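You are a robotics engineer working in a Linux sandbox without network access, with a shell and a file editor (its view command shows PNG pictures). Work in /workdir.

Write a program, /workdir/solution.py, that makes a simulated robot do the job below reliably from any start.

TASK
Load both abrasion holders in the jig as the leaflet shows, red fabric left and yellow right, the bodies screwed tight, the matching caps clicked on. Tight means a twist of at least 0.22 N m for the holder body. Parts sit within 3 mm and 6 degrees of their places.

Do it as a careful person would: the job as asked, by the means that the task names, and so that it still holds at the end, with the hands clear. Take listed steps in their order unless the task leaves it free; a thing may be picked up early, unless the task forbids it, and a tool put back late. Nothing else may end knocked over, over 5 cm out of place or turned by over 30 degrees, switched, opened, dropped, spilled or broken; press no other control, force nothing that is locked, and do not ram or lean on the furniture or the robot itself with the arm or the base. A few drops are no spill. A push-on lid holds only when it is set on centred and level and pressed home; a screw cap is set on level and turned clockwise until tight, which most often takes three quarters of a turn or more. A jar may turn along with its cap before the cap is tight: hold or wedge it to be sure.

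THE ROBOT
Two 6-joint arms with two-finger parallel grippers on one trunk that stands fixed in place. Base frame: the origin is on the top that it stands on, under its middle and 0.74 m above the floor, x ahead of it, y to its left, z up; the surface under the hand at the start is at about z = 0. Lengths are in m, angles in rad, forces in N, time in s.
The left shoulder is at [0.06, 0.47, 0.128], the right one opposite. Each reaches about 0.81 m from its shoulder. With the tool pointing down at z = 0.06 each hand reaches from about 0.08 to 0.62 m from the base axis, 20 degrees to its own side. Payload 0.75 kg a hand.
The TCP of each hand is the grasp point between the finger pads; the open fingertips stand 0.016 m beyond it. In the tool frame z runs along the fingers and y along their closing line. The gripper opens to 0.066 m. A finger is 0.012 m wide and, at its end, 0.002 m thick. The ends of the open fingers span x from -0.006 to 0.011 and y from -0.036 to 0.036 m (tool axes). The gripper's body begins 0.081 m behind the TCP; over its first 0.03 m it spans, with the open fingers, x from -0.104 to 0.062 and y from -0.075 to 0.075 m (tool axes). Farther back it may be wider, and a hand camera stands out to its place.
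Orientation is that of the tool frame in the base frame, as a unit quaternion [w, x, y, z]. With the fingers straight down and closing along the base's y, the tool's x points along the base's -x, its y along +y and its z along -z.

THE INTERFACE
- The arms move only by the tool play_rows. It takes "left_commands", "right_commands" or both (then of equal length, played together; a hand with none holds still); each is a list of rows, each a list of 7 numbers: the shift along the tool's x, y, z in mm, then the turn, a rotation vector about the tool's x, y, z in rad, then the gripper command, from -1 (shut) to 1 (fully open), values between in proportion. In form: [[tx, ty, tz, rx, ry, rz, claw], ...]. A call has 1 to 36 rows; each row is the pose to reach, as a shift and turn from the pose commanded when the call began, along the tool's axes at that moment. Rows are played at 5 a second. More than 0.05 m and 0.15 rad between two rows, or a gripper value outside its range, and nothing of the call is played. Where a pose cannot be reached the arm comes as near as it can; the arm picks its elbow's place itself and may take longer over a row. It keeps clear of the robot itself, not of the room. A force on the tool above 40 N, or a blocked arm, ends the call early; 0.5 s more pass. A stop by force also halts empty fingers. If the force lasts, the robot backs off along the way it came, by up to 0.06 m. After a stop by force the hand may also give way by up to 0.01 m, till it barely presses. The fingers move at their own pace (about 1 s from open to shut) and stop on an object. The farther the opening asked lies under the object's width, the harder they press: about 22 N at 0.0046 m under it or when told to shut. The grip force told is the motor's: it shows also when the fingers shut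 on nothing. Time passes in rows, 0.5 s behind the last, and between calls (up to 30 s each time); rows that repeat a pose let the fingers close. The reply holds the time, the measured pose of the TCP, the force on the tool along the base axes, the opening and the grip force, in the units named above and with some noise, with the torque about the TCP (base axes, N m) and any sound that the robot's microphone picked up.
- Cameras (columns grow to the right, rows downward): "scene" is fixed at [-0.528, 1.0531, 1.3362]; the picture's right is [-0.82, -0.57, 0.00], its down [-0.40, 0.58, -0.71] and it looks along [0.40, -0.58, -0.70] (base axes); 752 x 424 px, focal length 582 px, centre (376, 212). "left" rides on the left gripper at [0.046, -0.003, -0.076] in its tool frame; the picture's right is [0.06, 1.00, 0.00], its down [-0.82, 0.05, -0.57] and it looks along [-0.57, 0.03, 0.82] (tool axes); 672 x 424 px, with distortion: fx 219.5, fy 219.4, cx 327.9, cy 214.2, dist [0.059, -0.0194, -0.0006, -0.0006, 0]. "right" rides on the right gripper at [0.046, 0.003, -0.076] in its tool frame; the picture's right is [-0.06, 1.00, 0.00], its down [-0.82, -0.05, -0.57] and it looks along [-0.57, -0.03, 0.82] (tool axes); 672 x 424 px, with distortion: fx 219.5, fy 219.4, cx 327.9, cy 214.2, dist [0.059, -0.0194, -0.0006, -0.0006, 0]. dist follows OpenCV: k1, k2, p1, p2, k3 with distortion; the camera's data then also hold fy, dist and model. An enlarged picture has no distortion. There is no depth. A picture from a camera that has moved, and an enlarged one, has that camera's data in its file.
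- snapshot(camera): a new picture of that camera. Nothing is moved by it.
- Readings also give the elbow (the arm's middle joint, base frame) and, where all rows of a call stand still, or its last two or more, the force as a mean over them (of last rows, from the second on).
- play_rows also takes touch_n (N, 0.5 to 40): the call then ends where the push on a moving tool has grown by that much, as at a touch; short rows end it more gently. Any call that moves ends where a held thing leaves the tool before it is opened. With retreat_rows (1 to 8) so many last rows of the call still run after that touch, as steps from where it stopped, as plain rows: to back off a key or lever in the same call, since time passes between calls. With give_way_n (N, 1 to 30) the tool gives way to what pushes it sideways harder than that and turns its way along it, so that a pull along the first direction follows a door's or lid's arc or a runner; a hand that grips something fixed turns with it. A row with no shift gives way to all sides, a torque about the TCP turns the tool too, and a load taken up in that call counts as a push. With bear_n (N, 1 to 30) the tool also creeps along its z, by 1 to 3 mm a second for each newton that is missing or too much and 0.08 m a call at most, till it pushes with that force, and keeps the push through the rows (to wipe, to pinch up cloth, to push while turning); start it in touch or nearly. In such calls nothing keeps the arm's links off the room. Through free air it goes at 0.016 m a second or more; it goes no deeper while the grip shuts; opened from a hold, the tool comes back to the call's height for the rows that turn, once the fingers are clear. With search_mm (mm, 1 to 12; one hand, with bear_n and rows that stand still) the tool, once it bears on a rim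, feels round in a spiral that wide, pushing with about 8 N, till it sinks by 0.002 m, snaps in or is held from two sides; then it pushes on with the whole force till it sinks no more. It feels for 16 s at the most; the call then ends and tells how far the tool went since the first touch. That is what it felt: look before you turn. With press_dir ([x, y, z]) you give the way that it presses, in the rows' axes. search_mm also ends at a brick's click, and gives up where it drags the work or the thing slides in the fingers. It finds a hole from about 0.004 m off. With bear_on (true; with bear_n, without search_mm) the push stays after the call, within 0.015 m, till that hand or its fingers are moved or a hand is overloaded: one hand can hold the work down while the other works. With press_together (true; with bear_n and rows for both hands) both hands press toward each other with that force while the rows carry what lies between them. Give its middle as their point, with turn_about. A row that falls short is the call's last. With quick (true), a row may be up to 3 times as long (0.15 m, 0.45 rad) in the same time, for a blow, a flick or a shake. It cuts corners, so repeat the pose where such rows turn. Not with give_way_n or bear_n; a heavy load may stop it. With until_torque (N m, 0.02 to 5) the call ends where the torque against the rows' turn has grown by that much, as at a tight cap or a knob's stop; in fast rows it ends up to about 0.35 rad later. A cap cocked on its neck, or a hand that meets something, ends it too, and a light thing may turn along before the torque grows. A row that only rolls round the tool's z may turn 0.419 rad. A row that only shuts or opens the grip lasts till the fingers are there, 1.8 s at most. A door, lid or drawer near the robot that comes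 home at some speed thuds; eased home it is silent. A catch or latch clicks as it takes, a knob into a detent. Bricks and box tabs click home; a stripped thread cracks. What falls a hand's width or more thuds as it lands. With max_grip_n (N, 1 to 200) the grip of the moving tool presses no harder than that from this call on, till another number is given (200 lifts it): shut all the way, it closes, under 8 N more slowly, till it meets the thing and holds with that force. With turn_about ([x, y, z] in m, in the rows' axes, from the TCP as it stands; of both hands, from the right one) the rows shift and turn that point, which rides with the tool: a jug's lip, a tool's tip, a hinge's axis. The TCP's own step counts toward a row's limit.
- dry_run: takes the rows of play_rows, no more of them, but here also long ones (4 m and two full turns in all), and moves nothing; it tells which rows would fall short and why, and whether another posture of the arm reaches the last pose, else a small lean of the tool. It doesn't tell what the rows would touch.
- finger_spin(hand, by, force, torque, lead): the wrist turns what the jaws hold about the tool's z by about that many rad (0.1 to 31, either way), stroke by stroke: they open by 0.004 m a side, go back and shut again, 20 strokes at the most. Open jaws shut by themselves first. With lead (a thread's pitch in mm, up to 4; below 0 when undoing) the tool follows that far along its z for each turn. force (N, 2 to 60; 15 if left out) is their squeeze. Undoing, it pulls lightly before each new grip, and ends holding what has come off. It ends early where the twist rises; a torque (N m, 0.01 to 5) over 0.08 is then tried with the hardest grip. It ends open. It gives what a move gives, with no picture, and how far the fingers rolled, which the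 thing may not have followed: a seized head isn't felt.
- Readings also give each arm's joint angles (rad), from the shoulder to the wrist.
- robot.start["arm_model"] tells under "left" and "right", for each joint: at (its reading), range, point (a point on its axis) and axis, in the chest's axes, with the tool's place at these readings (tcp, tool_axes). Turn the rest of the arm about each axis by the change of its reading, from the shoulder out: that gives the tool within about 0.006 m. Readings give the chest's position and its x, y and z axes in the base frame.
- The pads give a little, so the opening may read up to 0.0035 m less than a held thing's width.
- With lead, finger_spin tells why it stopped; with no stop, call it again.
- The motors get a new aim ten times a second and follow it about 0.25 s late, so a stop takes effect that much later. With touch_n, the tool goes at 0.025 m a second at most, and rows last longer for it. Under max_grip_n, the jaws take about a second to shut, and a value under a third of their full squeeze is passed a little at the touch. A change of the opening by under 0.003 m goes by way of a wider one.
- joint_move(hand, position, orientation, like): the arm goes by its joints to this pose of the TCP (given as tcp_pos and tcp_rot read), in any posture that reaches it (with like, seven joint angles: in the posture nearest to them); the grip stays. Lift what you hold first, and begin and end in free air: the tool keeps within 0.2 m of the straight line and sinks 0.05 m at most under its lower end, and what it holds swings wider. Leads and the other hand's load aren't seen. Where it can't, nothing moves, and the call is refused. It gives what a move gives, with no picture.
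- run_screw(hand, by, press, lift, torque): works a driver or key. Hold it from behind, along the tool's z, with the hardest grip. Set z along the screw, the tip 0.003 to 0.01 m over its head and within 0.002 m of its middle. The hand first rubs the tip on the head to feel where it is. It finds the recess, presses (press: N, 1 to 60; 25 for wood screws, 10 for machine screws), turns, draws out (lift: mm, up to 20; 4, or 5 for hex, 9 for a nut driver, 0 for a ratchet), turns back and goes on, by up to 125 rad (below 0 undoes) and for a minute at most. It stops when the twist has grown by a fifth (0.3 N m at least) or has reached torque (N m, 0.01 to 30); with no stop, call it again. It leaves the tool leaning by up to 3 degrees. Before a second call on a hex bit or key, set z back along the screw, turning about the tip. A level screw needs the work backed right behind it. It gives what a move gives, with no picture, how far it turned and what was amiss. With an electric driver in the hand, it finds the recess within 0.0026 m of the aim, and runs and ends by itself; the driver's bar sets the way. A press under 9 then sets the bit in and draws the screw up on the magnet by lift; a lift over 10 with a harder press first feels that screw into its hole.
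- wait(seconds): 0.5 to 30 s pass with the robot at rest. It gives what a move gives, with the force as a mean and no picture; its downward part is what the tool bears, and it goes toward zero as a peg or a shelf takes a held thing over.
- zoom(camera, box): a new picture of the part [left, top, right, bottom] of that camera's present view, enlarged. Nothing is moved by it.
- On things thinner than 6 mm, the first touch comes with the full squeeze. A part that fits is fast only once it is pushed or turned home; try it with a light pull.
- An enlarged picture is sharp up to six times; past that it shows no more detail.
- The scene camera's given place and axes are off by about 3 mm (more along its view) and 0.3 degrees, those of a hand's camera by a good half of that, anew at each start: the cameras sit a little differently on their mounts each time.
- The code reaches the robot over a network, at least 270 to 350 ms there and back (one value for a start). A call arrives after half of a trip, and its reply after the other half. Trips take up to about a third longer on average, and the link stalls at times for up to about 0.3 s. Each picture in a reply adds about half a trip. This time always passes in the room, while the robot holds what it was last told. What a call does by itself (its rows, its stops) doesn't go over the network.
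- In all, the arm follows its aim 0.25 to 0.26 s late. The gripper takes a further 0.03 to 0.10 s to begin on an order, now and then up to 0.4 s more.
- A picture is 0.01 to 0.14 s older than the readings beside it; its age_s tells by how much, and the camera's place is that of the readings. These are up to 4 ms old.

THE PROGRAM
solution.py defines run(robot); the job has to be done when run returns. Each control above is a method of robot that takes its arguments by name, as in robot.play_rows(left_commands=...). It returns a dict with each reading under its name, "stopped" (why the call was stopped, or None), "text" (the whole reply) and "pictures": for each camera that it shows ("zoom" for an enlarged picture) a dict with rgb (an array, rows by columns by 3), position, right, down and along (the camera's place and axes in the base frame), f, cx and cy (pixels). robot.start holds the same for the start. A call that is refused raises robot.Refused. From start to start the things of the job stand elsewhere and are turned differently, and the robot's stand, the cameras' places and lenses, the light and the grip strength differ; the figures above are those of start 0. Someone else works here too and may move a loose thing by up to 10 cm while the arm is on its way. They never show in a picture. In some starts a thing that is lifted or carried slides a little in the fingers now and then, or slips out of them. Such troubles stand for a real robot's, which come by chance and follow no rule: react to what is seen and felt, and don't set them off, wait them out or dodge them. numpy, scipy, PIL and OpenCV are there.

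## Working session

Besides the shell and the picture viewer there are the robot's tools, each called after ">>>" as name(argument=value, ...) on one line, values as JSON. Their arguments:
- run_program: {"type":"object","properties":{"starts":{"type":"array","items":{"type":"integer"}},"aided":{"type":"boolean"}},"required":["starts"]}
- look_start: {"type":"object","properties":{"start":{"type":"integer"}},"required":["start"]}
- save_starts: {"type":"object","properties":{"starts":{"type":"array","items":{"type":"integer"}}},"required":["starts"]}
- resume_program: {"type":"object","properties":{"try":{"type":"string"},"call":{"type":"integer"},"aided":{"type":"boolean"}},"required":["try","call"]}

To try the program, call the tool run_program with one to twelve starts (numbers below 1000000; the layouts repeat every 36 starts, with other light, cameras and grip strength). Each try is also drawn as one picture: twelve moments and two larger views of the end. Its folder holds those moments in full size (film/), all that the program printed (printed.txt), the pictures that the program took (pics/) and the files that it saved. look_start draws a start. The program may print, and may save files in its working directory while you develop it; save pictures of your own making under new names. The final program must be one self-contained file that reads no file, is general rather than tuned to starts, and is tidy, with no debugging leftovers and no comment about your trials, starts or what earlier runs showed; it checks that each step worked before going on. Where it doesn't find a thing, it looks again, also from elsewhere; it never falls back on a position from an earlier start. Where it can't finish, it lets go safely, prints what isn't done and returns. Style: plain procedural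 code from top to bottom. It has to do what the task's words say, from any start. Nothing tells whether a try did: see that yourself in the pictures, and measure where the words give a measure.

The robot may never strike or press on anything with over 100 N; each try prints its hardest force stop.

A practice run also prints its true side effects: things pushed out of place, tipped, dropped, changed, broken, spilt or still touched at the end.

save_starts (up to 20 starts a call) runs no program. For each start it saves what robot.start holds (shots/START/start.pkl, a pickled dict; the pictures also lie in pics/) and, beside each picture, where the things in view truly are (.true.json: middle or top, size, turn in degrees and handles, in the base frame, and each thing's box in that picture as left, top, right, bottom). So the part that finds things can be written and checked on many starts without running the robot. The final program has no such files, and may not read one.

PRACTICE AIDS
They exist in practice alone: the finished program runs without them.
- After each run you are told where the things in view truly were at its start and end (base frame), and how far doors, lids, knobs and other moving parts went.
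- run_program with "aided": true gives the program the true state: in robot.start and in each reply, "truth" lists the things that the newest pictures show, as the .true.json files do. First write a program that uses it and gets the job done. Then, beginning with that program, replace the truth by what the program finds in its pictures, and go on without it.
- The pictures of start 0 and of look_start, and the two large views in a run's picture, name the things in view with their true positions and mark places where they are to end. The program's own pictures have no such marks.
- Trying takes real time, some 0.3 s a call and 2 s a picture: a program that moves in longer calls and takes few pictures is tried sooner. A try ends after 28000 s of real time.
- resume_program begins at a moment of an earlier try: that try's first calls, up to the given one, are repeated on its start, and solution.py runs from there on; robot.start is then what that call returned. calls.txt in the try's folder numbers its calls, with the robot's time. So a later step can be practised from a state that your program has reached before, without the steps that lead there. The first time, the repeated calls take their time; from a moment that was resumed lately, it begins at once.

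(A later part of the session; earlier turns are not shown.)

```bash
cd /workdir/dev; cat p3a.py
```

```text
# ---------------------------------------------------------------- keeping clear

CRUISE = 0.05                   # fingertips and loads cross the table at least this high, over any loose part
# Distances from the fingertips at which the gripper is cut into slices: fingers, body, wrist.
SLICES = np.array([0, 3, 6, 10, 15, 21, 28, 36, 46, 58, 72, 88, 110, 135, 170, 260]) / 1000


def posts(job, without=None):
    """Everything that stands on the table as upright cylinders: rows of x, y, radius and top."""
    rows = [[*trunk(job), 0.06, 0.04], [*(trunk(job) - [0.01, 0]), 0.035, 0.6]]
    for hand in job.hands:
        rows += [[*shoulder(hand), r, top] for r, top in ((0.105, 0.02), (0.07, 0.09), (0.05, 0.15))]
    for y in np.linspace(-0.085, 0.085, 18):
        rows += [[*(job.jig[:2] + [x, y]), 0.01, 0.0123] for x in (-0.04, -0.017, 0.006, 0.03)]
    rows += [[*(job.jig[:2] + [0, y]), 0.014, 0.007] for y in (-0.106, 0.106)]
    rows += [[*(job.jig[:2] + [RACK, y]), 0.02, RACK_TOP] for y in np.linspace(-0.17, 0.17, 30)]
    rows += [[*(job.jig[:2] + [RACK, y]), PEDESTAL_RADIUS, PEDESTAL_TOP] for y in PEDESTALS]
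    rows += [[*(job.jig[:2] + [RACK, y]), 0.012, 0.026] for y in SOCKETS]
    if job.leaflet is not None:
        face = leaflet_points(job.leaflet, *np.meshgrid(np.linspace(-1, 1, 28), np.linspace(0, 1, 12)))
        rows += [[x + 0.007, y, 0.011, z + 0.012] for x, y, z in face.reshape(-1, 3)]
    for part in job.parts:
        if part.place != "hand" and part is not without:
            slant = np.hypot(*part.R[:2, 2])
            for r, up in tiers(part):
                for along in np.linspace(up, 0, 1 + int(up * slant / 0.005)):
                    x, y, z = part.p + part.R[:, 2] * along
                    rows.append([x, y, r, z + r * slant])
    return np.array(rows)


def corners(part):
    return np.concatenate(part_shapes([part]))


def in_world(held, p, R):
    return placed(held.kind, p + R @ held.p, R @ held.R)


def clearance(obstacles, p, R, opening, held=None, shut=0.0):
    """Least distance of the gripper, and of what it holds, from the posts and the table.

    The fingers take up the room between the openings shut and opening.
    """
    low, high = SLICES[:-1, None], SLICES[1:, None]
    fingers, body = high < 0.09, high < 0.18
    back = np.where(fingers, np.minimum(0.002 + 0.45 * high, 0.04), np.where(body, 0.104, 0.05))
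    front = np.where(fingers, np.minimum(0.011 + 0.3 * high, 0.04), np.where(body, 0.065, 0.05))
    outer = np.where(fingers, np.minimum(opening / 2 + 0.003 + 0.42 * high, 0.075), np.where(body, 0.075, 0.05))
    strips = (front + back) * np.linspace(0, 1, 5) - back
    x = np.stack([strips[:, :-1], strips[:, 1:]] * 2)
    behind = np.stack([low, low, high, high]) - TIP
    cos, sin = np.cos(leaning(R)), np.sin(leaning(R))
    along, level = x * cos + behind * sin, p[2] + (behind * cos - x * sin).min(0)
    obstacles = obstacles[(np.abs(obstacles[:, :2] - p[:2]).max(1) < 0.3) | (obstacles[:, 3] > 0.5)]
    u, v = ((obstacles[:, :2] - p[:2]) @ downward(heading(R))[:2, :2]).T[..., None, None]
    aside = np.hypot(np.clip(u, along.min(0), along.max(0)) - u, np.clip(abs(v), fingers * shut / 2, outer) - abs(v))
    gap = min(np.maximum(aside - obstacles[:, 2, None, None], level - obstacles[:, 3, None, None]).min(), level[6:].min())
    if held is not None:
        load = corners(in_world(held, p, R))
        middle = (load.max(0) + load.min(0))[:2] / 2
        aside = np.linalg.norm(obstacles[:, :2] - middle, axis=1) - np.linalg.norm(load[:, :2] - middle, axis=1).max()
        gap = min(gap, np.maximum(aside - obstacles[:, 2] - 0.005, load[:, 2].min() - obstacles[:, 3]).min())
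    return gap


def cruising_level(hand):
    return CRUISE + max(TIP, corners(hand.held)[:, 2].max() if hand.load else 0)


def straightening(hand, p, R):
    """Poses from a leaning one to that with the fingers down, while the wrist stays over its place."""
    steps = [downward(heading(R), leaning(R) * share) for share in np.linspace(1, 0, int(abs(leaning(R)) / 0.12) + 2)]
    return [(p + hand.wrist_length * (axes[:, 2] - R[:, 2]) * [1, 1, 0], axes) for axes in steps]


def plan_route(job, hand, p, R):
    """Poses that lead over the obstacles to above p, as low as is safe. The tool leans only at the ends."""
    start, axes = aimed_pose(hand)
    first, last = unwrapped(hand, start, axes), unwrapped(hand, p, R)
    obstacles, held = posts(job), hand.held if hand.load else None
    setting_out, arriving = straightening(hand, start, axes), straightening(hand, p, R)
    hubs = [np.array([x, y * hand.side, 0]) for x, y in ((0.27, 0.25), (0.2, 0.15), (0.33, 0.38), (0.2, 0.3), (0.3, 0.1))]
    detours = [[(hub, first + (last - first) * share)] for share in (0.5, 0, 1) for hub in hubs]
    best = (-0.008, None)
    for via in [[]] + detours:
        bends = [(setting_out[-1][0], first), *via, (arriving[-1][0], last)]
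        crossing = [(a + (b - a) * s, u + (v - u) * s) for (a, u), (b, v) in zip(bends, bends[1:])
                    for s in np.linspace(0, 1, int(max(np.linalg.norm((b - a)[:2]) / 0.027, abs(v - u) / 0.125)) + 2)]
        if not all(can_stand(hand, at * [1, 1, 0], downward(u)) and abs(u - bearing(hand, at)) < 2.9 for at, u in crossing[1:]):
            continue
        stations = setting_out[:-1] + [(at, downward(u)) for at, u in crossing] + arriving[-2::-1]
        margins = [min(0.006 + 0.3 * min(np.linalg.norm((at - end)[:2]) for end in (start, p)), 0.022) for at, _ in stations]
        for level in np.arange(max(min(start[2], p[2]), cruising_level(hand)), 0.28, 0.01):
            route = [(np.r_[at[:2], min(level, ceiling(hand, at, axes) + 0.003)], axes) for at, axes in stations]
            spare = min(clearance(obstacles, *station, hand.opening, held) - margin for station, margin in zip(route, margins))
            if spare >= 0:
                return route
            if spare > best[0] + 0.001:
                best = (spare, route)
    note('   tight route', best[0] * 1000)  #dbg
    if best[1] is None:
        raise Trouble(f"the {hand.name} arm finds no free way")
    return best[1]


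def travel(job, hand, p, R, exact=True):
    """Rise, cross over the obstacles and come down to p."""
    make_way(job, hand)
    anchor(hand)
    route, hand.glimpses = plan_route(job, hand, p, R), []
    poses = [aimed_pose(hand)]
    for i, (at, axes) in enumerate(route):
        # What is higher than the route at either end sinks to it, or rises from it, on a slope.
        high = max(poses[0][0][2] - 0.015 * i, p[2] - 0.015 * (len(route) - 1 - i))
        at = np.r_[at[:2], max(at[2], min(high, ceiling(hand, at, axes)))]
        poses += line(hand, *poses[-1], at, axes, 0.018 if i == 0 else 0.04)
    poses += line(hand, *poses[-1], p + UP * 0.008 * (poses[-1][0][2] > p[2] + 0.008), R, 0.025)
    aims = aims_for(hand, poses[1:])
    maybe_drop(job, hand, aims)  #dbg
    if exact:
        settle(hand, p, R, 0.003, 3, lead=aims)
    else:
        drive(hand, aims + aims[-1:] * 2)


def park(job, hand):
    hand.trim, job.working = np.zeros(3), hand
    travel(job, hand, np.array([0.27, 0.42 * hand.side, 0.17]), downward(-0.3 * hand.side), exact=False)
    job.working = None


def make_way(job, hand):
    """Only one arm at a time is over the middle of the table."""
    if job.working is not None and job.working is not hand:
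        park(job, job.working)
    job.working = hand


# ---------------------------------------------------------------- calibrating and searching

def find_jig(job):
    for x, y in ((0.27, 0.1), (0.2, 0.18), (0.33, 0.2)):
        for hand in job.hands:
            move(hand, np.array([x, y * hand.side, 0.22]), downward(0), 0.04)
            job.jig = spot_jig(look(hand))
            if job.jig is not None:
                job.working = hand
                return
            move(hand, np.array([0.27, 0.42 * hand.side, 0.2]), downward(0), 0.04)
    raise Trouble("the jig was not found")


def calibrate(job, hand):
    """Look at the jig from several poses and fit the arm's calibration to what is seen."""
    make_way(job, hand)
    mounted, views = False, []
    for x, y, z, yaw in ((0, 0.09, 0.15, 0), (0, 0.07, 0.075, 0), (0, 0.05, 0.075, -1.4), (-0.02, 0.14, 0.12, -1.3),
                         (0, 0.12, 0.22, 0.3), (-0.06, 0.08, 0.12, -0.6), (0, 0.1, 0.12, 0.6), (0, 0.16, 0.18, -1.0)):
        p = job.jig + [x, y * hand.side, z]
        while p[2] > ceiling(hand, p) - 0.02:
            p[1] += 0.01 * hand.side
        move(hand, p, downward(yaw * hand.side), 0.04)
        view = look(hand)
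        mounted = mounted or calibrate_mount(hand, view)
        view.p, view.R = camera_pose(hand, view.q)
        seen = fit_jig(view, job.jig, (8, 5, 3, 2), np.array([0.01] * 3 + [0.03] * 3)) if len(hand.views) > 1 else None
        seen = seen or rough_jig_fit(view, job.jig)
        views.append(view)
        if seen is not None:
            hand.views.append(seen)
            recalibrate(hand)
        if mounted and len(hand.views) >= 5:
            break
    if len(hand.views) < 3:
        raise Trouble(f"the {hand.name} camera does not make out the jig")
    for view in views:
        (view.p, view.R), view.tool = camera_pose(hand, view.q), true_pose(hand, view.q)
    return [views[0], views[-1]]


def survey_views(job, hand, places):
    views = []
    hand.trim, hand.opening = np.zeros(3), 0.0
    for x, y, z, yaw in places:
        p = np.array([x, y * hand.side, z])
        p[2] = min(z, ceiling(hand, p) - 0.005)
        if job.leaflet is None:
            make_way(job, hand)
            move(hand, p, downward(yaw * hand.side), 0.04)
        else:
            travel(job, hand, p, downward(yaw * hand.side), exact=False)
        views.append(look(hand))
    return views


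# Poses (x, y, z, heading) from which the left camera searches its half of the table; the right one mirrors them.
SURVEYS = ([(0.08, 0.22, 0.27, 0), (0.2, 0.24, 0.27, -0.6), (0.3, 0.28, 0.27, 0), (0.43, 0.28, 0.27, 0)],
           [(0.36, 0.1, 0.2, -0.8), (0.2, 0.08, 0.2, -1.5), (0.1, 0.25, 0.2, -1.6), (0.22, 0.36, 0.2, 1.2),
            (0.36, 0.36, 0.2, 1.0), (0.42, 0.25, 0.22, -1.0)])


def survey(job, views=()):
    """Find all parts that are not in the jig yet, looking from more places if some are missing."""
    views, found, searched = list(views), [], 0
    before = [part for part in job.parts if part.place not in ("jig", "unchecked", "loose")]
    known = [part for part in job.parts if part.place in ("jig", "unchecked", "loose")]
    wanted = without([name for holder in job.holders for name in holder.names], known)
    for places in SURVEYS:
        for hand in sorted(job.hands, key=lambda hand: hand is not job.working):
            views += survey_views(job, hand, places)
        if job.leaflet is None:
            job.leaflet = find_leaflet(views, job.jig)
        job.parts = known + rack_parts(job, views, wanted)
        loose = without(wanted, job.parts[len(known):])
        for view in views[searched:]:
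            found += sightings(job, view, set(loose) & set(LOOKS), view.p, 0.06 + 1.05 * view.p[2])
        searched = len(views)
        job.parts += tally(found, loose)
        note('survey', len(job.parts), [(p.name, *(p.p[:2] * 1000).astype(int).tolist(), round(float(getattr(p, 'votes', 0)), 1)) for p in job.parts if p.place == 'mat'])  #dbg
        missing = without(wanted, job.parts[len(known):])
        if not missing:
            return
    for name in missing:
        search_table(job, views, name, before)


def without(names, parts):
    names = list(names)
    for part in parts:
        if part.name in names:
            names.remove(part.name)
    return names


def search_table(job, views, name, before):
    """Search the views for a part that neither stands on the mat nor lies in the rack, first where one has gone."""
    part = placed(LOOKS[name][0] if name in LOOKS else name, np.zeros(3))
    part.name, part.place = name, "lost"
    gone = [old.p for old in before if old.name == name
            and all(np.linalg.norm(old.p - new.p) > 0.01 for new in job.parts if new.name == name)]
    tiles = [np.array([x, y, 0.0]) for x in (0.06, 0.26, 0.46) for y in np.linspace(-0.5, 0.5, 6)]
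    for middle in gone + sorted(tiles, key=lambda tile: np.linalg.norm(tile - (gone + [job.jig])[0])):
        nearest = sorted(views, key=lambda view: np.linalg.norm((view.p + 0.25 * view.p[2] * view.R[:, 2] - middle)[:2]))
        seen = spot_part(job, nearest[:3], part, posts(job), middle, 0.11)
        if seen and seen.score > 0.4 and look_into(job, part, seen):
            job.parts.append(part)
            return


def views_of(job, spot, level, size=None):
    """Pictures of a spot from three sides, from this level or as low as is safe; enlarged if its size is given."""
    hand = min(job.hands, key=lambda hand: max(np.linalg.norm(spot[:2] - shoulder(hand)), 0.48) - 0.02 * (hand is job.working))
    make_way(job, hand)
    views, obstacles = [], posts(job)
    for aside in (-1.1, 0.0, 1.1):
        R = downward(bearing(hand, spot) + aside)
        places = (np.r_[(spot + R[:, 0] * back)[:2], z] for back in np.arange(0.02 if size else 0.035, 0.25, 0.015)
                  for z in level + np.array([0, -1, 1, -2, 2, -3, 3, 4, 5]) * 0.015 if z > CRUISE + TIP + 0.01)
        p = next((p for p in places if can_stand(hand, p + UP * 0.005, R) and clearance(obstacles, p, R, OPEN) > 0.02), None)
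        if p is not None:
            hand.trim, hand.opening = np.zeros(3), OPEN if size else 0.0
            travel(job, hand, p, R, exact=False)
            view = look_at_jig(job, hand)
            views.append(look_closely(hand, spot, size) if size else view)
    LOG.append(dict(kind='find', views=[v.index for v in views], spot=spot, size=size, job=pickle.dumps(SimpleNamespace(jig=job.jig, parts=job.parts, obstacles=obstacles))))  #dbg
    return views


def look_into(job, part, seen):
    """Look closely at what may be the part; if it is, take over its pose. Returns whether it is."""
    part.p, part.R = seen.p, seen.R
    middle = centre(seen)
    views = views_of(job, middle, middle[2] + 0.06, 0.012 + max(radius(part.kind), height(part.kind) / 2))
    seen = spot_part(job, views, part, posts(job, part), middle, 0.012) if views else None
    if seen is None or seen.score < 0.4:
        return False
    part.p, part.R, part.place = seen.p, seen.R, "loose"
    if part.kind in ("fabric", "foam", "weight") and seen.R[2, 2] < 0:
        part.p, part.R = seen.p + seen.R[:, 2] * height(part.kind), seen.R * [1, -1, -1]
    if part.name in LOOKS and part.R[2, 2] > 0.995 and part.p[2] < 0.003 and is_on_mat(job, part.p, radius(part.kind)):
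        part.p[2], part.R, part.place = 0.0, turn(UP * np.arctan2(part.R[1, 0], part.R[0, 0])), "mat"
    note('found', part.name, part.place, centre(part) * 1000, part.R[:, 2], [(t['centre'], t['tilt']) for t in getattr(job.hands[0].robot, 'truth', []) if part.kind in t['name'] and np.hypot(*(np.array(t['centre'][:2]) - part.p[:2])) < 0.15])  #dbg
    return True


def find_again(job, part):
    """Search for a part round where it was last. Returns whether it was found."""
    middle = centre(part)
    views = views_of(job, middle, 0.15)
    seen = spot_part(job, views, part, posts(job, part), middle, 0.12) if views else None
    return seen is not None and seen.score > 0.3 and look_into(job, part, seen)


def look_at_jig(job, hand):
    """A picture whose pose, and with it the arm's, is set right by the jig if that is near."""
    view = look(hand)
    if np.linalg.norm((view.tool[0] - job.jig)[:2]) < 0.2:
        covered = cover(view, part_shapes([part for part in job.parts if part.place not in ("hand", "lost")] + view.load))
        seen = fit_jig(view, job.jig, (4, 2, 2), np.array([0.001] * 3 + [0.003] * 3), covered=covered)
        if seen is not None:
            tip = view.tool[0] + view.tool[1][:, 2] * TIP
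            change = seen.p + seen.R @ view.R.T @ (tip - view.p) - tip
            hand.trim = hand.trim + change
            view.p, view.tool = view.p + change, pose(hand)
            note('   trim', hand.trim * 1000)  #dbg
    return view


def check_surroundings(job, view, middle):
    """Make sure that nothing has been put down near middle since the table was searched."""
    on_mat = [part for part in job.parts if part.place == "mat"]
    names = [part.name for part in on_mat]
    for seen in tally(sightings(job, view, set(names), middle, 0.12), names):
        if seen.score > 0.6 and all(np.linalg.norm((seen.p - part.p)[:2]) > 0.012 + 0.5 * radius(part.kind)
                                    for part in job.parts):
            note('   surprise', view.index, seen.name, seen.p * 1000, seen.score)  #dbg
            raise Moved(f"a {seen.name} has been moved")
```

```bash
cd /workdir/dev; sed -n 1,400p p3b.py
```

```text
# ---------------------------------------------------------------- gripping and setting down

# How each kind is held: fingertips above its foot, width there, opening to go round it, place along the tool's x.
GRIPS = {kind: SimpleNamespace(tips=tips, width=width, opening=opening, x=x) for kind, (tips, width, opening, x) in {
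    "nut": (0.01, 0.0436, 0.06, 0.004),
    "fabric": (-0.0012, 0.038, 0.054, 0.0045),
    "foam": (-0.0004, 0.038, 0.054, 0.0045),
    "insert": (0.0095, 0.012, 0.028, 0.004),
    "body": (0.005, 0.052, 0.066, 0.001),
    "spindle": (0.0575, 0.01, 0.034, 0.003),
    "weight": (0.006, 0.052, 0.066, 0.003),
    "cap": (0.003, 0.018, 0.034, 0.004),
}.items()}
DISCS = ("fabric", "foam")
UPPER = ("spindle", "weight", "cap")        # these go in high enough for the tool to lean as it likes
HEADINGS = np.arange(-18, 18) * np.pi / 18
LEANS = (0, 0.3, -0.35, 0.55, -0.6, 0.8)    # of the tool when it grips, the more awkward the later


def tilt(part):
    return np.arccos(np.clip(part.R[2, 2], -1, 1))


def top(part):
    return corners(part)[:, 2].max()


def in_tool(part, p, R):
    return placed(part.kind, (part.p - p) @ R, R.T @ part.R)


def load_pose(hand):
    return in_world(hand.held, *pose(hand))


def upright_lean(held):
    """The tool's lean at which a held part stands upright."""
    return np.arctan2(-held.R[0, 2], -held.R[2, 2])


def grip_pose(part, R):
    """Where the tool with these axes takes a part."""
    grip, axis = GRIPS[part.kind], part.R[:, 2]
    askew = upright_lean(in_tool(part, part.p, R))
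    if abs(askew) < 0.21:
        return part.p + axis * grip.tips - R @ [grip.x, 0, TIP], R
    if tilt(part) < 0.3:
        return part.p + axis * (grip.tips + 0.002 * abs(askew)) - R @ [grip.x + 0.004 * np.sign(askew), 0, TIP], R
    along = 0 if part.kind in DISCS else max(0.62 * height(part.kind), grip.tips + 0.004)
    return part.p + axis * along - R @ [grip.x, 0, TIP - 0.0045], R


def grip_poses(part, leans):
    """The poses of the tool in which it can take a part. One that is tilted much is taken across its tilt."""
    if tilt(part) < 0.3:
        along_part = axes_toward(part.R[:, 2] if tilt(part) > 0.04 else UP)
        return [grip_pose(part, along_part @ downward(yaw, lean)) for yaw in HEADINGS for lean in leans]
    toward = np.arctan2(part.R[1, 2], part.R[0, 2])
    lean = 0 if part.kind in DISCS or tilt(part) > 0.75 else tilt(part)
    return [grip_pose(part, downward(toward, -lean)), grip_pose(part, downward(toward + np.pi, lean))]


def hover_level(part):
    """The height from which the open hand looks at a part."""
    return max(top(part) + 0.012, CRUISE) + TIP


def best_pose(hand, poses, level, obstacles, kind, preferred, shunned=()):
    """Of these poses, each approached from level, the one with most room and near the preferred heading; or None."""
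    plans = []
    for p, R in poses:
        if can_stand(hand, np.r_[p[:2], level], R):
            room = min(clearance(obstacles, p, R, GRIPS[kind].opening, None, GRIPS[kind].width), room_at_base(hand, p, R))
            yaw = unwrapped(hand, p, R)
            merit = (min(room, 0.012) - 0.002 * abs(yaw - preferred) - 0.006 * abs(leaning(R))
                     - 0.005 * sum(abs(wrap(yaw - other)) < 0.5 for other in shunned))
            plans.append(SimpleNamespace(hand=hand, p=p, R=R, yaw=yaw, room=room, merit=merit))
    return max(plans, key=lambda plan: plan.merit, default=None)


def plan_grip(hand, part, obstacles, leans=(0,), shunned=()):
    preferred = np.arctan2(part.R[1, 2], part.R[0, 2]) if tilt(part) > 0.75 else bearing(hand, part.p)
    return best_pose(hand, grip_poses(part, leans), hover_level(part), obstacles, part.kind, preferred, shunned)


def choose_grip(job, part, takers):
    """The best grip of either hand, rather a taker's; the tool leans only where it has to."""
    for leans in (LEANS[:1], LEANS[:4], LEANS):
        plans = [plan_grip(hand, part, posts(job, part), leans, job.failed_headings) for hand in job.hands]
        plans = [plan for plan in plans if plan and plan.room > -0.005]
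        if any(plan.room > 0.003 for plan in plans):
            break
    if not plans or tilt(part) > 2.1:
        part.place = "lost" if part.place == "loose" else part.place
        raise Trouble(f"the {part.name} cannot be gripped as it lies")
    bonus = 0.02 if part.kind == "spindle" else 0.008
    return max(plans, key=lambda plan: plan.merit + bonus * any(plan.hand is hand for hand in takers)
               + 0.01 * min(ceiling(plan.hand, plan.p, plan.R), 0.2))


def locate(job, view, part):
    """Find where exactly a part is, from close above it. Returns how far that is from where it was thought to be."""
    if part.place == "loose":
        others = [other for other in job.parts if other.place == "jig"]
        seen = fit_part([view], part, np.array([0.003, 0.003, 0.0007, 0.03, 0.03, 0.03]), 0.003, others)
    elif part.place == "mat":
        seen = fit_standing(view, part, 0.009)
    elif part.kind == "spindle":
        seen = fit_part([view], part, np.array([0.001, 0.001, 0, 0.02, 0.02, 0]), 0.003, floor=0.03)
    else:
        seen = disc_on_rack([view], part.name, part.pedestal)
        play_in_tilt = 0.06 if tilt(seen) > 0.2 else 0
        seen = fit_part([view], seen, np.array([0.004, 0.004, 0.0005 + play_in_tilt / 60, play_in_tilt, play_in_tilt, 0]), 0.003)
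    note('   seen', view.index, part.name, seen.support, (seen.p - part.p) * 1000, seen.R[:, 2])  #dbg
    seen.name = part.name
    if seen.support < 0.45 or part.place == "mat" and not has_its_texture(view, seen):
        part.place = "lost" if part.place == "loose" else part.place
        raise Moved(f"the {part.name} is not where it was")
    shift = np.linalg.norm(seen.p - part.p) + 0.03 * np.linalg.norm(seen.R[:, 2] - part.R[:, 2])
    part.p, part.R = seen.p, seen.R
    return shift


def holds(hand, kind):
    return -0.0038 < hand.width - GRIPS[kind].width < 0.0015


def check_grip(hand, kind):
    if not holds(hand, kind):
        raise Trouble(f"the {hand.name} hand does not hold the {kind}")


def close_round(hand, part, goal, R):
    """Lower the open fingers round a part and shut them; a little higher up if they meet a wider step of it."""
    deeper = 0.0015 if part.kind in DISCS and part.place == "mat" else 0.0
    part.place = "lost"
    if goal[2] < top(part) + TIP:
        settle(hand, np.r_[goal[:2], top(part) + TIP + 0.008], R, 0.002, 3)
    for higher in (0.0, 0.0013):
        if higher:
            set_opening(hand, GRIPS[part.kind].opening)
        settle(hand, goal + UP * 0.006, R, 0.0012, 4)
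        move(hand, goal + UP * (higher - deeper), R, 0.008)
        note('   lower', (pose(hand)[0] - goal) * 1000)  #dbg
        if pose(hand)[0][2] > goal[2] + 0.003 + higher:
            raise Trouble(f"the fingers do not get round the {part.name}")
        set_opening(hand, 0.0)
        note('   gripped', part.name, hand.width * 1000, hand.reply[hand.name + '_grip_force'], (pose(hand)[0] - goal) * 1000)  #dbg
        if hand.width < GRIPS[part.kind].width + 0.0015:
            break
    check_grip(hand, part.kind)


def pick(job, part, takers):
    """Look at a part from above, grip it and lift it. Returns the hand that holds it."""
    for _ in range(3):
        plan = choose_grip(job, part, takers)
        hand = plan.hand
        note('pick', hand.name, part.name, part.p * 1000, 'yaw', plan.yaw, leaning(plan.R), 'room', plan.room * 1000, 't', hand.robot.t)  #dbg
        hand.trim, hand.opening = np.zeros(3), GRIPS[part.kind].opening
        job.failed_headings.append(plan.yaw)
        travel(job, hand, np.r_[plan.p[:2], hover_level(part)], plan.R)
        job.failed_headings.pop()
        view = look_at_jig(job, hand)
        if locate(job, view, part) < 0.007:
            break
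    if job.wary:
        check_surroundings(job, view, part.p)
    goal, R = max(grip_poses(part, LEANS), key=lambda option: np.trace(option[1].T @ plan.R))
    job.failed_headings.append(plan.yaw)
    close_round(hand, part, goal, R)
    held = in_tool(part, *pose(hand))
    held.p[1], held.R = 0, turn(np.cross(held.R[:, 2], unit(held.R[:, 2] * [1, 0, 1]))) @ held.R
    hand.load, hand.held, hand.gripped, part.place = part, held, held, "hand"
    move(hand, goal + UP * (0.032 if part.kind == "spindle" else 0.025), R, 0.008)
    check_grip(hand, part.kind)
    job.failed_headings = []
    return hand


def fit_load(views, gripped):
    """Fit a held part, in the tool's frame, as it was gripped or as slid and turned between the pads."""
    kind, pivot = gripped.kind, UP * TIP

    def fit(start, spread, search):
        seen = fit_part(views, start, np.array(spread), search, axes=np.eye(3)[:, [0, 2, 1]], pivot=pivot)
        swing = seen.R[:, 2] - gripped.R[:, 2]
        seen.shift = np.linalg.norm(seen.p - gripped.p + swing * ((pivot - gripped.p) @ gripped.R[:, 2]))
        seen.merit = (seen.support - 0.3) * min(seen.edges / usual, 1) - 6 * seen.shift - 0.3 * np.linalg.norm(swing)
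        return seen

    def best(fits):
        return max(fits, key=lambda seen: seen.merit)

    def moved(shift, angle):
        about = turn([0, angle, 0])
        return placed(kind, pivot + about @ (gripped.p - pivot) + [shift, 0, 0], about @ gripped.R)

    usual = len(edge_matches(views, gripped, (), -1.0)) + 1
    swings = (0, -0.04, 0.04, -0.08, 0.08) if kind == "spindle" else (0,)
    close = best(fit(moved(0, angle), [0.0015, 0.0006, 0.0006, 0.01, 0.01, 0.02], 0.003) for angle in swings)
    if close.support > 0.72:
        return close
    sinking = 0.0006 if kind in DISCS else 0.005
    starts = [(angle, shift) for angle in np.linspace(-0.3, 0.3, 13 if kind == "spindle" else 5) for shift in (0, -0.007, 0.007)]
    slid = best(fit(moved(shift, angle), [0.008, sinking, 0.0006, 0.01, 0.01, 0.08], 0.008)
                for angle, shift in starts)
    ray = unit(centre(slid) - views[0].p)
    slid = best(fit(placed(kind, slid.p + ray * depth, slid.R), [0.001, 0.0008, 0.0005, 0.01, 0.01, 0.04], 0.001)
                for depth in ((0,) if kind in DISCS else (0, -0.003, 0.003, -0.006, 0.006)))
    note('   slid?', close.support, slid.support, close.merit, slid.merit, (centre(slid) - centre(gripped)) * 1000, upright_lean(slid) - upright_lean(gripped))  #dbg
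    return slid if slid.merit > close.merit + 0.05 else close


def glimpse(hand):
    """An enlarged picture of the held part, with the camera's pose in the tool's frame."""
    kind = hand.held.kind
    view = look_closely(hand, centre(load_pose(hand)), np.hypot(radius(kind), height(kind) / 3))
    p, R = view.tool
    view.p, view.R, view.tool = (view.p - p) @ R, R.T @ view.R, (np.zeros(3), np.eye(3))
    return view


def measure_load(hand):
    """Find how the part sits in the fingers. Returns whether it shows there.

    It is seen from two heights, so that edges behind it are not taken for its own.
    """
    check_grip(hand, hand.held.kind)
    if not hand.glimpses:
        hand.glimpses.append(glimpse(hand))
        rise(hand, pose(hand)[0][2] + 0.015)
    hand.glimpses[2:] = []
    hand.glimpses.append(glimpse(hand))
    seen = fit_load(hand.glimpses, hand.gripped)
    latest = edge_matches(hand.glimpses[-1:], seen, (), -1.0)
    note('   held', hand.glimpses[-1].index, seen.kind, seen.support, np.mean(latest), (centre(seen) - centre(hand.gripped)) * 1000, upright_lean(seen))  #dbg
    LOG[hand.glimpses[-1].index].update(held=seen, gripped=hand.gripped, tool=pose(hand))  #dbg
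    if len(hand.glimpses) > 2 and sum(latest) < 0.7 * seen.support * len(latest):
        hand.glimpses = []
        return measure_load(hand)
    if seen.support > 0.4:
        hand.held = placed(seen.kind, seen.p, seen.R)
        hand.gripped = hand.held if seen.shift > 0.003 else hand.gripped
    return seen.support > 0.4


def let_go(hand, place):
    """Open the fingers and rise clear of the part."""
    part, at = hand.load, load_pose(hand)
    part.p, part.R, part.place, hand.load = at.p, at.R, place, None
    set_opening(hand, GRIPS[part.kind].opening)
    rise(hand, hover_level(part) + 0.004)


def rise(hand, level):
    p, R = aimed_pose(hand)
    move(hand, np.r_[p[:2], max(min(level, ceiling(hand, p, R) + 0.01), p[2])], R, 0.012)


def stays_lying(held):
    return held.kind in UPPER and abs(upright_lean(held)) > 1.0


def resting_pose(held, spot, yaw):
    """The tool's pose that puts a held part on the mat, as upright as it can be got. Discs fall flat by themselves."""
    R = downward(yaw, 0 if held.kind in DISCS or stays_lying(held) else np.clip(upright_lean(held), -0.35, 0.8))
    lowest = (np.r_[corners(held), [[-0.0015, 0, TIP], [0.0105, 0, TIP]]] @ R[2]).min()
    return np.r_[(spot - R @ centre(held))[:2], -lowest], R


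def plan_stopover(job, giver, takers, obstacles):
    """A free spot on the mat where the giver can put its part and a taker can grip it again among these obstacles."""
    held, now, best = giver.held, posts(job), None
    headings = [0.0 if upright_lean(held) > 0 else np.pi] if stays_lying(held) else HEADINGS
    spots = [np.array([x, y, 0.0]) for x in np.arange(0.08, 0.36, 0.0125) for y in np.arange(-0.275, 0.276, 0.0125)]
    size = max(radius(held.kind), height(held.kind) / 2)
    gaps = [(np.linalg.norm(obstacles[:, :2] - spot[:2], axis=1) - obstacles[:, 2]).min() - size for spot in spots]
    for taker in takers:
        usable = [(min(gap, 0.035) - 0.03 * np.linalg.norm(spot - job.jig), spot) for gap, spot in zip(gaps, spots)
                  if gap > 0.006 and min(ceiling(giver, spot), ceiling(taker, spot)) > CRUISE + 0.035]
        for _, spot in sorted(usable, key=lambda entry: -entry[0])[:120:3]:
            poses = [resting_pose(held, spot, yaw) for yaw in headings]
            there = in_world(held, *poses[0]) if stays_lying(held) else placed(held.kind, spot)
            give = best_pose(giver, poses, cruising_level(giver), now, held.kind, bearing(giver, spot))
            take = plan_grip(taker, there, obstacles)
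            if give and take and (best is None or min(give.merit, take.merit) > best.merit + 0.001):
                best = SimpleNamespace(spot=spot, yaw=give.yaw, merit=min(give.merit, take.merit),
                                       room=min(give.room, take.room))
            if best and best.merit > 0.009:
                return best
    if best is None or best.room < -0.002:
        raise Trouble(f"there is no free spot for the {giver.load.name}")
    return best


def set_down(job, hand, takers, obstacles):
    """Put the held part on the mat where one of the takers gets at it."""
    part, stopover = hand.load, plan_stopover(job, hand, takers, obstacles)
    note('set down', hand.name, part.name, stopover.spot * 1000, 'yaw', stopover.yaw, 'room', stopover.room * 1000, 't', hand.robot.t)  #dbg
    p, R = resting_pose(hand.held, stopover.spot, stopover.yaw)
    travel(job, hand, np.r_[p[:2], cruising_level(hand)], R)
    view = look_at_jig(job, hand)
    if job.wary:
        check_surroundings(job, view, stopover.spot)
    shows = holds(hand, part.kind) and measure_load(hand)
    p, R = resting_pose(hand.held, stopover.spot, stopover.yaw)
    settle(hand, p + UP * 0.008, R, 0.002, 3)
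    move(hand, p - UP * 0.0025, R, 0.006)
    note('   down', (pose(hand)[0] - p) * 1000)  #dbg
    stands = shows and part.kind != "spindle" and tilt(load_pose(hand)) < (0.9 if part.kind in DISCS else 0.2)
    let_go(hand, "mat" if stands else "lost")
    if stands:
        part.p[2], part.R = 0.0, np.eye(3)


# ---------------------------------------------------------------- building a holder

# Height of each kind's foot when it is set in, and of the rim or tip that it has to pass on the way there.
SEATS = {"nut": (0.008, 0.0123), "fabric": (0.0105, 0.022), "foam": (0.0125, 0.022), "insert": (0.0162, 0.022),
         "body": (0.021, 0.0345), "spindle": (0.038, 0.0575), "weight": (0.092, 0.13), "cap": (0.12, 0.13)}
BODY_TIGHT = 0.0165             # the body's foot when it is screwed home
TIGHT = 0.45                    # N m read, with the wrist's friction, when the body's twist is well above what is asked


def tool_for(held, foot, yaw):
    """The tool's pose that stands a held part upright with its foot there, and a nut with its flats as the pocket's."""
    lean = upright_lean(held) if abs(upright_lean(held)) > 0.02 else 0
    if held.kind == "nut":
        axes = downward(yaw, lean) @ held.R
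        yaw -= wrap(np.arctan2(axes[1, 0], axes[0, 0]), np.pi / 3)
    R = downward(yaw, lean)
    return foot - R @ held.p, R


def is_fit_to_set_in(held):
    return -0.6 < upright_lean(held) < 1.8 if held.kind in UPPER else abs(upright_lean(held)) < 0.15


def plan_seating(hand, holder, held, obstacles, aside=0.0):
    """How this hand best sets a part, held like that, into the holder; None if it cannot."""
    seat, entry = SEATS[held.kind]
    foot = np.r_[holder.axis, entry if held.kind in DISCS else seat]
    obstacles = obstacles[(np.linalg.norm(obstacles[:, :2] - holder.axis, axis=1) > 0.015) & (obstacles[:, 3] > 0.02)]
    poses = [tool_for(held, foot, yaw) for yaw in (HEADINGS if upright_lean(held) < 0.6 else [bearing(hand, foot)])]
    plan = best_pose(hand, poses, poses[0][0][2] - foot[2] + entry + 0.016, obstacles, held.kind, -0.8 * holder.side + aside)
    return plan if plan and plan.room > 0 and is_fit_to_set_in(held) else None


def usual_hold(kind, lying=False):
    part = placed(kind, np.zeros(3), axes_toward([1, 0, 0] if lying else UP))
    return in_tool(part, *grip_pose(part, downward(0)))


def fetch(job, holder, part):
    """Get the part into a hand that can set it in, by way of the mat if need be. Returns that hand and its heading."""
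    for _ in range(4):
        if part.place == "lost" and not find_again(job, part):
            raise Trouble(f"the {part.name} is lost")
        hold = usual_hold(part.kind, part.kind in UPPER and tilt(part) > 1.0)
        takers = [hand for hand in job.hands if plan_seating(hand, holder, hold, posts(job, part))]
        if not takers:
            raise Trouble(f"no hand gets the {part.name} into the jig")
        hand = pick(job, part, takers)
        plan = plan_seating(hand, holder, hand.held, posts(job))
        if plan:
            return hand, plan.yaw
        set_down(job, hand, takers, posts(job))
    raise Trouble(f"the {part.name} does not get to a hand that can set it in")


def line_up(job, hand, foot, yaw):
    """Bring the held part to rest with its foot there, checked in pictures. Returns the tool's heading."""
    for attempt in range(4):
        look_at_jig(job, hand)
        if not measure_load(hand) or not is_fit_to_set_in(hand.held):
            raise Trouble(f"the {hand.load.name} does not sit in the fingers as it should")
        p, R = tool_for(hand.held, foot, yaw)
        yaw, miss = heading(R), np.linalg.norm((load_pose(hand).p - foot)[:2])
        if attempt and miss < 0.0007 + 0.0003 * attempt and np.linalg.norm(turn_vector(pose(hand)[1] @ R.T)) < 0.035:
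            break
        settle(hand, p, R, 0.0007, 4, point=hand.held.p)
    note('   lined up', attempt, (load_pose(hand).p - foot) * 1000)  #dbg
    return yaw


def press_to(hand, foot, yaw):
    """Lower the held part gently until its foot is there. Returns whether it got there."""
    for beyond in (0.0025, 0.005):
        move(hand, *tool_for(hand.held, foot - UP * beyond, yaw), 0.006)
        note('   pressed', (load_pose(hand).p - foot) * 1000, np.array(hand.reply[hand.name + '_force']), hand.heard)  #dbg
        if load_pose(hand).p[2] < foot[2] + 0.002:
            return True
    return False


def feel_for_hole(hand, force):
    """Let the held part, which bears on a rim, feel round for its hole."""
```

```bash
cd /workdir/dev; sed -n 401,720p p3b.py
```

```text
    down = -forward(hand, hand.command)[1][2]
    play(hand, [hand.command] * 3, bear_n=force, search_mm=4, press_dir=down.tolist())
    hand.aim, hand.command, hand.lifting, hand.adrift = hand.q.copy(), hand.q - hand.lag, False, True


def click_on(hand, axis, yaw):
    """Press the held cap down, harder and harder, until it is heard to snap on. Returns whether it did."""
    for beyond in (0.005, 0.008, 0.011, 0.014):
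        if "snap" not in hand.heard:
            move(hand, *tool_for(hand.held, np.r_[axis, SEATS["cap"][0] - beyond], yaw), 0.006)
            note('   pressed on', beyond * 1000, (load_pose(hand).p - np.r_[axis, 0.12]) * 1000, np.array(hand.reply[hand.name + '_force']), hand.heard)  #dbg
    if "snap" not in hand.heard:
        feel_for_hole(hand, 16)
    return "snap" in hand.heard


def lower_in(hand, axis, yaw):
    """Lower the lined-up part to its seat; a disc only to the nut's collar. Returns whether it got there."""
    kind = hand.held.kind
    seat, entry = SEATS[kind]
    if kind in DISCS:
        move(hand, *tool_for(hand.held, np.r_[axis, entry + max(TIP - hand.held.p[2], 0)], yaw), 0.006)
        note('   over the nut', (load_pose(hand).p - np.r_[axis, entry]) * 1000)  #dbg
        return True
    if kind == "body":
        settle(hand, *tool_for(hand.held, np.r_[axis, seat + 0.005], yaw), 0.0007, 4, point=hand.held.p)
    first = seat if entry - seat < 0.008 or kind == "body" else entry - 0.005
    if not press_to(hand, np.r_[axis, first], yaw):
        feel_for_hole(hand, 7)
        axis = load_pose(hand).p[:2]
    elif first == seat:
        return True
    seated = "snap" in hand.heard or press_to(hand, np.r_[axis, seat], yaw)
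    if kind == "cap":
        return click_on(hand, axis, yaw)
    return seated or kind in UPPER and load_pose(hand).p[2] < entry - 0.011


def set_in(job, hand, holder, yaw):
    """Set the held part into its holder and let go of it once it is seated."""
    entry = SEATS[hand.held.kind][1]
    note('set in', hand.name, hand.load.name, holder.side, 'yaw', yaw, upright_lean(hand.held), 't', hand.robot.t)  #dbg
    travel(job, hand, *tool_for(hand.held, np.r_[holder.axis, entry + 0.016], yaw))
    for _ in range(3):
        yaw = line_up(job, hand, np.r_[holder.axis, entry + 0.004], yaw)
        if lower_in(hand, holder.axis, yaw):
            check_grip(hand, hand.held.kind)
            return let_go(hand, "unchecked")
        move(hand, *tool_for(hand.held, np.r_[load_pose(hand).p[:2], entry + 0.016], yaw), 0.008)
        anchor(hand)
        hand.glimpses = []
    raise Trouble(f"the {hand.load.name} does not go in")


def hover_over(job, holder, part, aside=0.0):
    """Bring an empty hand over a part in the holder, looking from the usual side or aside from it. Returns the hand."""
    plans = [plan_seating(hand, holder, usual_hold(part.kind), posts(job, part), aside) for hand in job.hands]
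    plan = max(filter(None, plans), key=lambda plan: plan.merit + 0.01 * (plan.hand is job.working), default=None)
    if plan is None:
        raise Trouble("the jig is out of reach")
    plan.hand.opening = OPEN
    travel(job, plan.hand, np.r_[plan.p[:2], min(hover_level(part) + 0.004, ceiling(plan.hand, plan.p))], plan.R)
    look_at_jig(job, plan.hand)
    return plan.hand


def press_on(hand, path, depth=0.0035):
    """Lead the closed fingertips through these points, bearing on what is there. Returns how far above the last they stay."""
    R = downward(heading(aimed_pose(hand)[1]))
    path = [point - R @ [0.0045, 0, TIP] for point in path]
    set_opening(hand, 0.0)
    settle(hand, path[0] + UP * 0.008, R, 0.002, 3)
    for p in path:
        move(hand, p - UP * depth, R, 0.005)
    above = pose(hand)[0][2] - path[-1][2]
    rise(hand, max(path[0][2] + 0.016, CRUISE + TIP))
    note('   felt', above * 1000, hand.heard)  #dbg
    return above


def roll(hand, by, step, **options):
    """Turn the tool clockwise, as seen from above, by its last joint alone. Returns why it was stopped, or None."""
    change, count = np.r_[np.zeros(5), -by * hand.side], int(np.ceil(abs(by) / step)) or 1
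    hand.aim = hand.aim + change
    commands = [hand.command + change * (i + 1) / count for i in range(count)]
    return play(hand, commands + commands[-1:], **options)


def screw_down(hand, holder):
    """Screw the body down, stroke by stroke. Returns whether it got tight."""
    grip, twists = np.r_[holder.axis, 0.025 + TIP], [0.0]
    hand.opening, first_roll = OPEN, hand.side * hand.aim[5]
    move(hand, grip + UP * 0.03, downward(heading(aimed_pose(hand)[1])), 0.012)
    turned = 0.0  #dbg
    for _ in range(9):
        roll(hand, hand.side * hand.aim[5] - 2.5, 0.14)
        R = downward(heading(aimed_pose(hand)[1]))
        settle(hand, grip, R, 0.0008, 4)
        set_opening(hand, 0.0)
        check_grip(hand, "body")
        move(hand, grip - UP * 0.002, R)
        begun, steps = hand.q[5], []  #dbg
        twists.append(0.0)
        if roll(hand, 4.8, 0.14, until_torque=0.15):
            steps.append(hand.torque)  #dbg
            for _ in range(18):
                if twists[-1] < TIGHT:
                    roll(hand, 0.02, 0.02)
                    twists[-1] = max(twists[-1], hand.torque)
                    steps.append(hand.torque)  #dbg
        turned += abs(begun - hand.q[5]); note('   stroke', turned, hand.torque, np.array(steps), (pose(hand)[0] - grip) * 1000)  #dbg
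        set_opening(hand, OPEN)
        # A weak grip slips before the full twist; then two strokes have to come near it.
        tight = twists[-1] >= TIGHT or sorted(twists)[-2] > 0.7 * TIGHT
        if tight:
            break
    rise(hand, 0.075 + TIP)
    roll(hand, hand.side * hand.aim[5] - first_roll, 0.14)
    anchor(hand)
    return tight


def secure(hand, holder, part):
    """Press a disc down, screw a body tight or click a cap on. Returns whether the part feels right."""
    kind = part.kind
    level = (BODY_TIGHT if kind == "body" else SEATS[kind][0]) + height(kind)
    if kind in DISCS:
        lying = part.p + part.R[:, 2] * height(kind)
        drawn = [lying, np.r_[holder.axis, lying[2]]] if lying[2] > level + 0.003 else []
        return abs(press_on(hand, drawn + [np.r_[holder.axis, level]])) < 0.002
    if kind == "body":
        if not screw_down(hand, holder):
            return False
        return abs(press_on(hand, [np.r_[holder.axis, level] + aimed_pose(hand)[1][:, 0] * [0.006, 0.006, 0]])) < 0.0025
    if kind == "cap" and "snap" not in hand.heard:
        press_on(hand, [np.r_[holder.axis, level]], 0.012)
    return kind != "cap" or "snap" in hand.heard


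def shows_colour(view, disc):
    """Whether the face of a disc shows in its colour where it is thought to lie."""
    prepare(view)
    face = disc.p + np.c_[np.r_[hexagon(0.004), hexagon(0.01)], np.full(12, height(disc.kind))]
    share = sample(view.colours[colour_of(disc)], project(view, face)[None]).mean()
    note('   colour', view.index, disc.name, share, {c: round(float(sample(m, project(view, face)[None]).mean()), 2) for c, m in view.colours.items()})  #dbg
    return share > 0.5


def shows_in_place(job, hand, holder, part):
    """Check in a picture that the part sits in its place, and learn where exactly the next one has to go."""
    if hand.opening < 0.02:
        set_opening(hand, OPEN)
    view = look_at_jig(job, hand)
    expected = placed(part.kind, np.r_[holder.axis, BODY_TIGHT if part.kind == "body" else SEATS[part.kind][0]])
    note('   truth', [(t['name'], ((t['centre'][:2] - job.jig[:2]) * 1000).round(1).tolist(), t['foot_top_z'], t['tilt']) for t in getattr(hand.robot, 'truth', []) if np.hypot(*(np.array(t['centre'][:2]) - holder.axis)) < 0.035 and abs(t['foot_top_z'][0] - expected.p[2]) < 0.012 and part.name.split()[-1] in t['name']])  #dbg
    if part.kind in DISCS:
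        part.p, part.R = expected.p, expected.R
        return shows_colour(view, part)
    seen = fit_part([view], expected, np.array([0.001, 0.001, 0, 0, 0, 0.02]), 0.002, holder.parts, floor=0.0123)
    note('   inspect', view.index, part.name, seen.support, seen.x * 1000)  #dbg
    if seen.support < 0.45 or np.linalg.norm(seen.p - expected.p) > 0.002:
        return False
    part.p, part.R = seen.p, seen.R
    if part.kind in ("nut", "body"):
        holder.axis = seen.p[:2]
    if part.kind in ("spindle", "weight"):
        spindle = part if part.kind == "spindle" else holder.parts[-1]
        view = look_closely(hand, spindle.p + UP * 0.085, 0.015)
        others = [other for other in (*holder.parts, part) if other is not spindle]
        seen = fit_part([view], spindle, np.array([0.002, 0.002, 0, 0, 0, 0]), 0.003, others, floor=0.11)
        note('   spindle top', view.index, seen.support, seen.x * 1000)  #dbg
        if seen.support > 0.4:
            holder.axis = seen.p[:2]
    return True


def is_at_seat(job, holder, part):
    """Whether a part that was searched for lies in its place; a disc may also lie where it can be drawn in."""
    off, above = np.linalg.norm(part.p[:2] - holder.axis), part.p[2] - SEATS[part.kind][0]
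    if part.kind in DISCS and job.wary:
        return off < 0.014 and above < 0.015 and tilt(part) < 0.5
    return off < 0.002 and above < 0.0025 and tilt(part) < 0.1


def install(job, holder, name):
    """Put the next part into the holder and make sure that it is in."""
    candidates = [part for part in job.parts if part.name == name and part.place != "jig"]
    if not candidates:
        raise Trouble(f"no {name} was found")
    part = max(candidates, key=lambda part: (part.place in ("unchecked", "loose"), part.p[1] * holder.side))
    if part.place == "unchecked" or part.place == "loose" and is_at_seat(job, holder, part):
        part.place = "unchecked"
        hand = hover_over(job, holder, part)
    else:
        hand, yaw = fetch(job, holder, part)
        set_in(job, hand, holder, yaw)
        part.p, part.R = np.r_[holder.axis, SEATS[part.kind][0]], np.eye(3)
        if abs(leaning(pose(hand)[1])) > 0.2:
            hand = hover_over(job, holder, part)
    if not (secure(hand, holder, part) and (shows_in_place(job, hand, holder, part) or any(
            shows_in_place(job, hover_over(job, holder, part, aside), holder, part) for aside in (1.0, -1.0)))):
        part.place = "lost"
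        raise Trouble(f"the {name} does not sit as it should")
    part.place = "jig"
    holder.parts.append(part)
    for hand in job.hands:
        hand.heard = ""


def clear_the_jig(job):
    """Move aside any weight or cap that the gripper would not get at once the spindles stand in the holders."""
    towers = [[*holder.axis, r, up] for holder in job.holders for r, up in ((0.011, 0.136), (0.028, 0.116))]
    for part in [part for part in job.parts if part.place == "mat"]:
        later = np.r_[posts(job, part), towers]
        plans = [plan_grip(hand, part, later) for hand in job.hands]
        if any(plans) and all(plan.room < 0.002 for plan in filter(None, plans)):
            set_down(job, pick(job, part, job.hands), job.hands, later)


# ---------------------------------------------------------------- the job

def make_safe(job):
    """After a mishap: put what is still held on the mat, or open the fingers and rise."""
    hand, job.wary = job.working, False
    if hand is None:
        return
    hand.opening = 0.0 if hand.load else hand.opening
    set_opening(hand, hand.opening)
    if hand.load and hand.width > 0.5 * GRIPS[hand.load.kind].width:
        return set_down(job, hand, [hand], posts(job))
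    if hand.load:
        at = load_pose(hand)
        hand.load.p, hand.load.R, hand.load.place, hand.load = at.p * [1, 1, 0], at.R, "lost", None
    if hand.width > 0.002:
        set_opening(hand, min(max(hand.opening, hand.width + 0.012), OPEN))
    rise(hand, pose(hand)[0][2] + 0.04)


def persist(job, step, *arguments):
    """Do a step; if it goes wrong, find out how things lie now and try again."""
    failure = None
    for attempt in range(8):
        try:
            if failure:
                make_safe(job)
                lost = [part for part in job.parts if part.place == "lost"]
                found = all(find_again(job, part) for part in lost)
                if not found or not lost and (isinstance(failure, Moved) or attempt % 2 == 0):
                    survey(job)
            job.wary = attempt < 3
            return step(job, *arguments)
        except (Trouble, job.hands[0].robot.Refused) as trouble:
            note('!! trouble', trouble)  #dbg
            failure = trouble
    raise failure


def new_job(robot):
    job = SimpleNamespace(hands=[new_hand(robot, name) for name in ("left", "right")], jig=None, leaflet=None,
                          parts=[], holders=[], working=None, wary=True, failed_headings=[])
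    for side, colour in ((1, "red"), (-1, "yellow")):
        names = ["nut", colour + " fabric", "foam", "insert", "body", "spindle", "weight", colour + " cap"]
        job.holders.append(SimpleNamespace(side=side, colour=colour, names=names, parts=[], axis=None))
    return job


def get_ready(job):
    for hand in job.hands:
        anchor(hand)
        move(hand, np.array([0.27, 0.42 * hand.side, 0.2]), downward(0), 0.04)
    find_jig(job)
    for holder in job.holders:
        holder.axis = job.jig[:2] + [0, POCKET * holder.side]
    views = []
    for hand in sorted(job.hands, key=lambda hand: hand is not job.working):
        views += calibrate(job, hand)
    survey(job, views)


def finish(job):
    """Leave nothing in the fingers and take the hands away from the work."""
    hand = job.working
    try:
        if hand is not None and len(job.holders[-1].parts) < len(job.holders[-1].names):
            make_safe(job)
        if hand is not None:
            park(job, hand)
    except (Trouble, hand.robot.Refused) as trouble:
        print("The hand could not be taken away:", trouble)


def run(robot):
    robot = Counting(robot)  #dbg
    job = new_job(robot)
    if RESUME: job = restore(robot, RESUME)  #dbg
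    try:
        if not RESUME:  #dbg-if
            get_ready(job)
        for step, name in enumerate(job.holders[0].names):
            if step > STOP: break  #dbg
            if name == "spindle":
                persist(job, clear_the_jig)
            for holder in job.holders:
                if len(holder.parts) > step: continue  #dbg
                checkpoint(job, holder.names[step])  #dbg
                persist(job, install, holder, holder.names[step])
    except (Trouble, robot.Refused) as trouble:
        print("Stopped:", trouble)
    except Exception as e: import traceback; print('CRASH', [l.strip() for l in traceback.format_exc().split('\n') if 'File' in l][-2:], repr(e)[:200]); dump(robot); return  #dbg
    finish(job)
    for holder in job.holders:
        missing = holder.names[len(holder.parts):]
        if missing:
            print(f"Not done in the {holder.colour} holder:", ", ".join(missing))
    print('t', robot.t, 'cpu', int(time.process_time()), 'wall', int(time.time() - T0), [len(h.parts) for h in job.holders], [t[11:75] for t in TEXT if t.startswith('!!')][:6]); dump(robot)  #dbg
```

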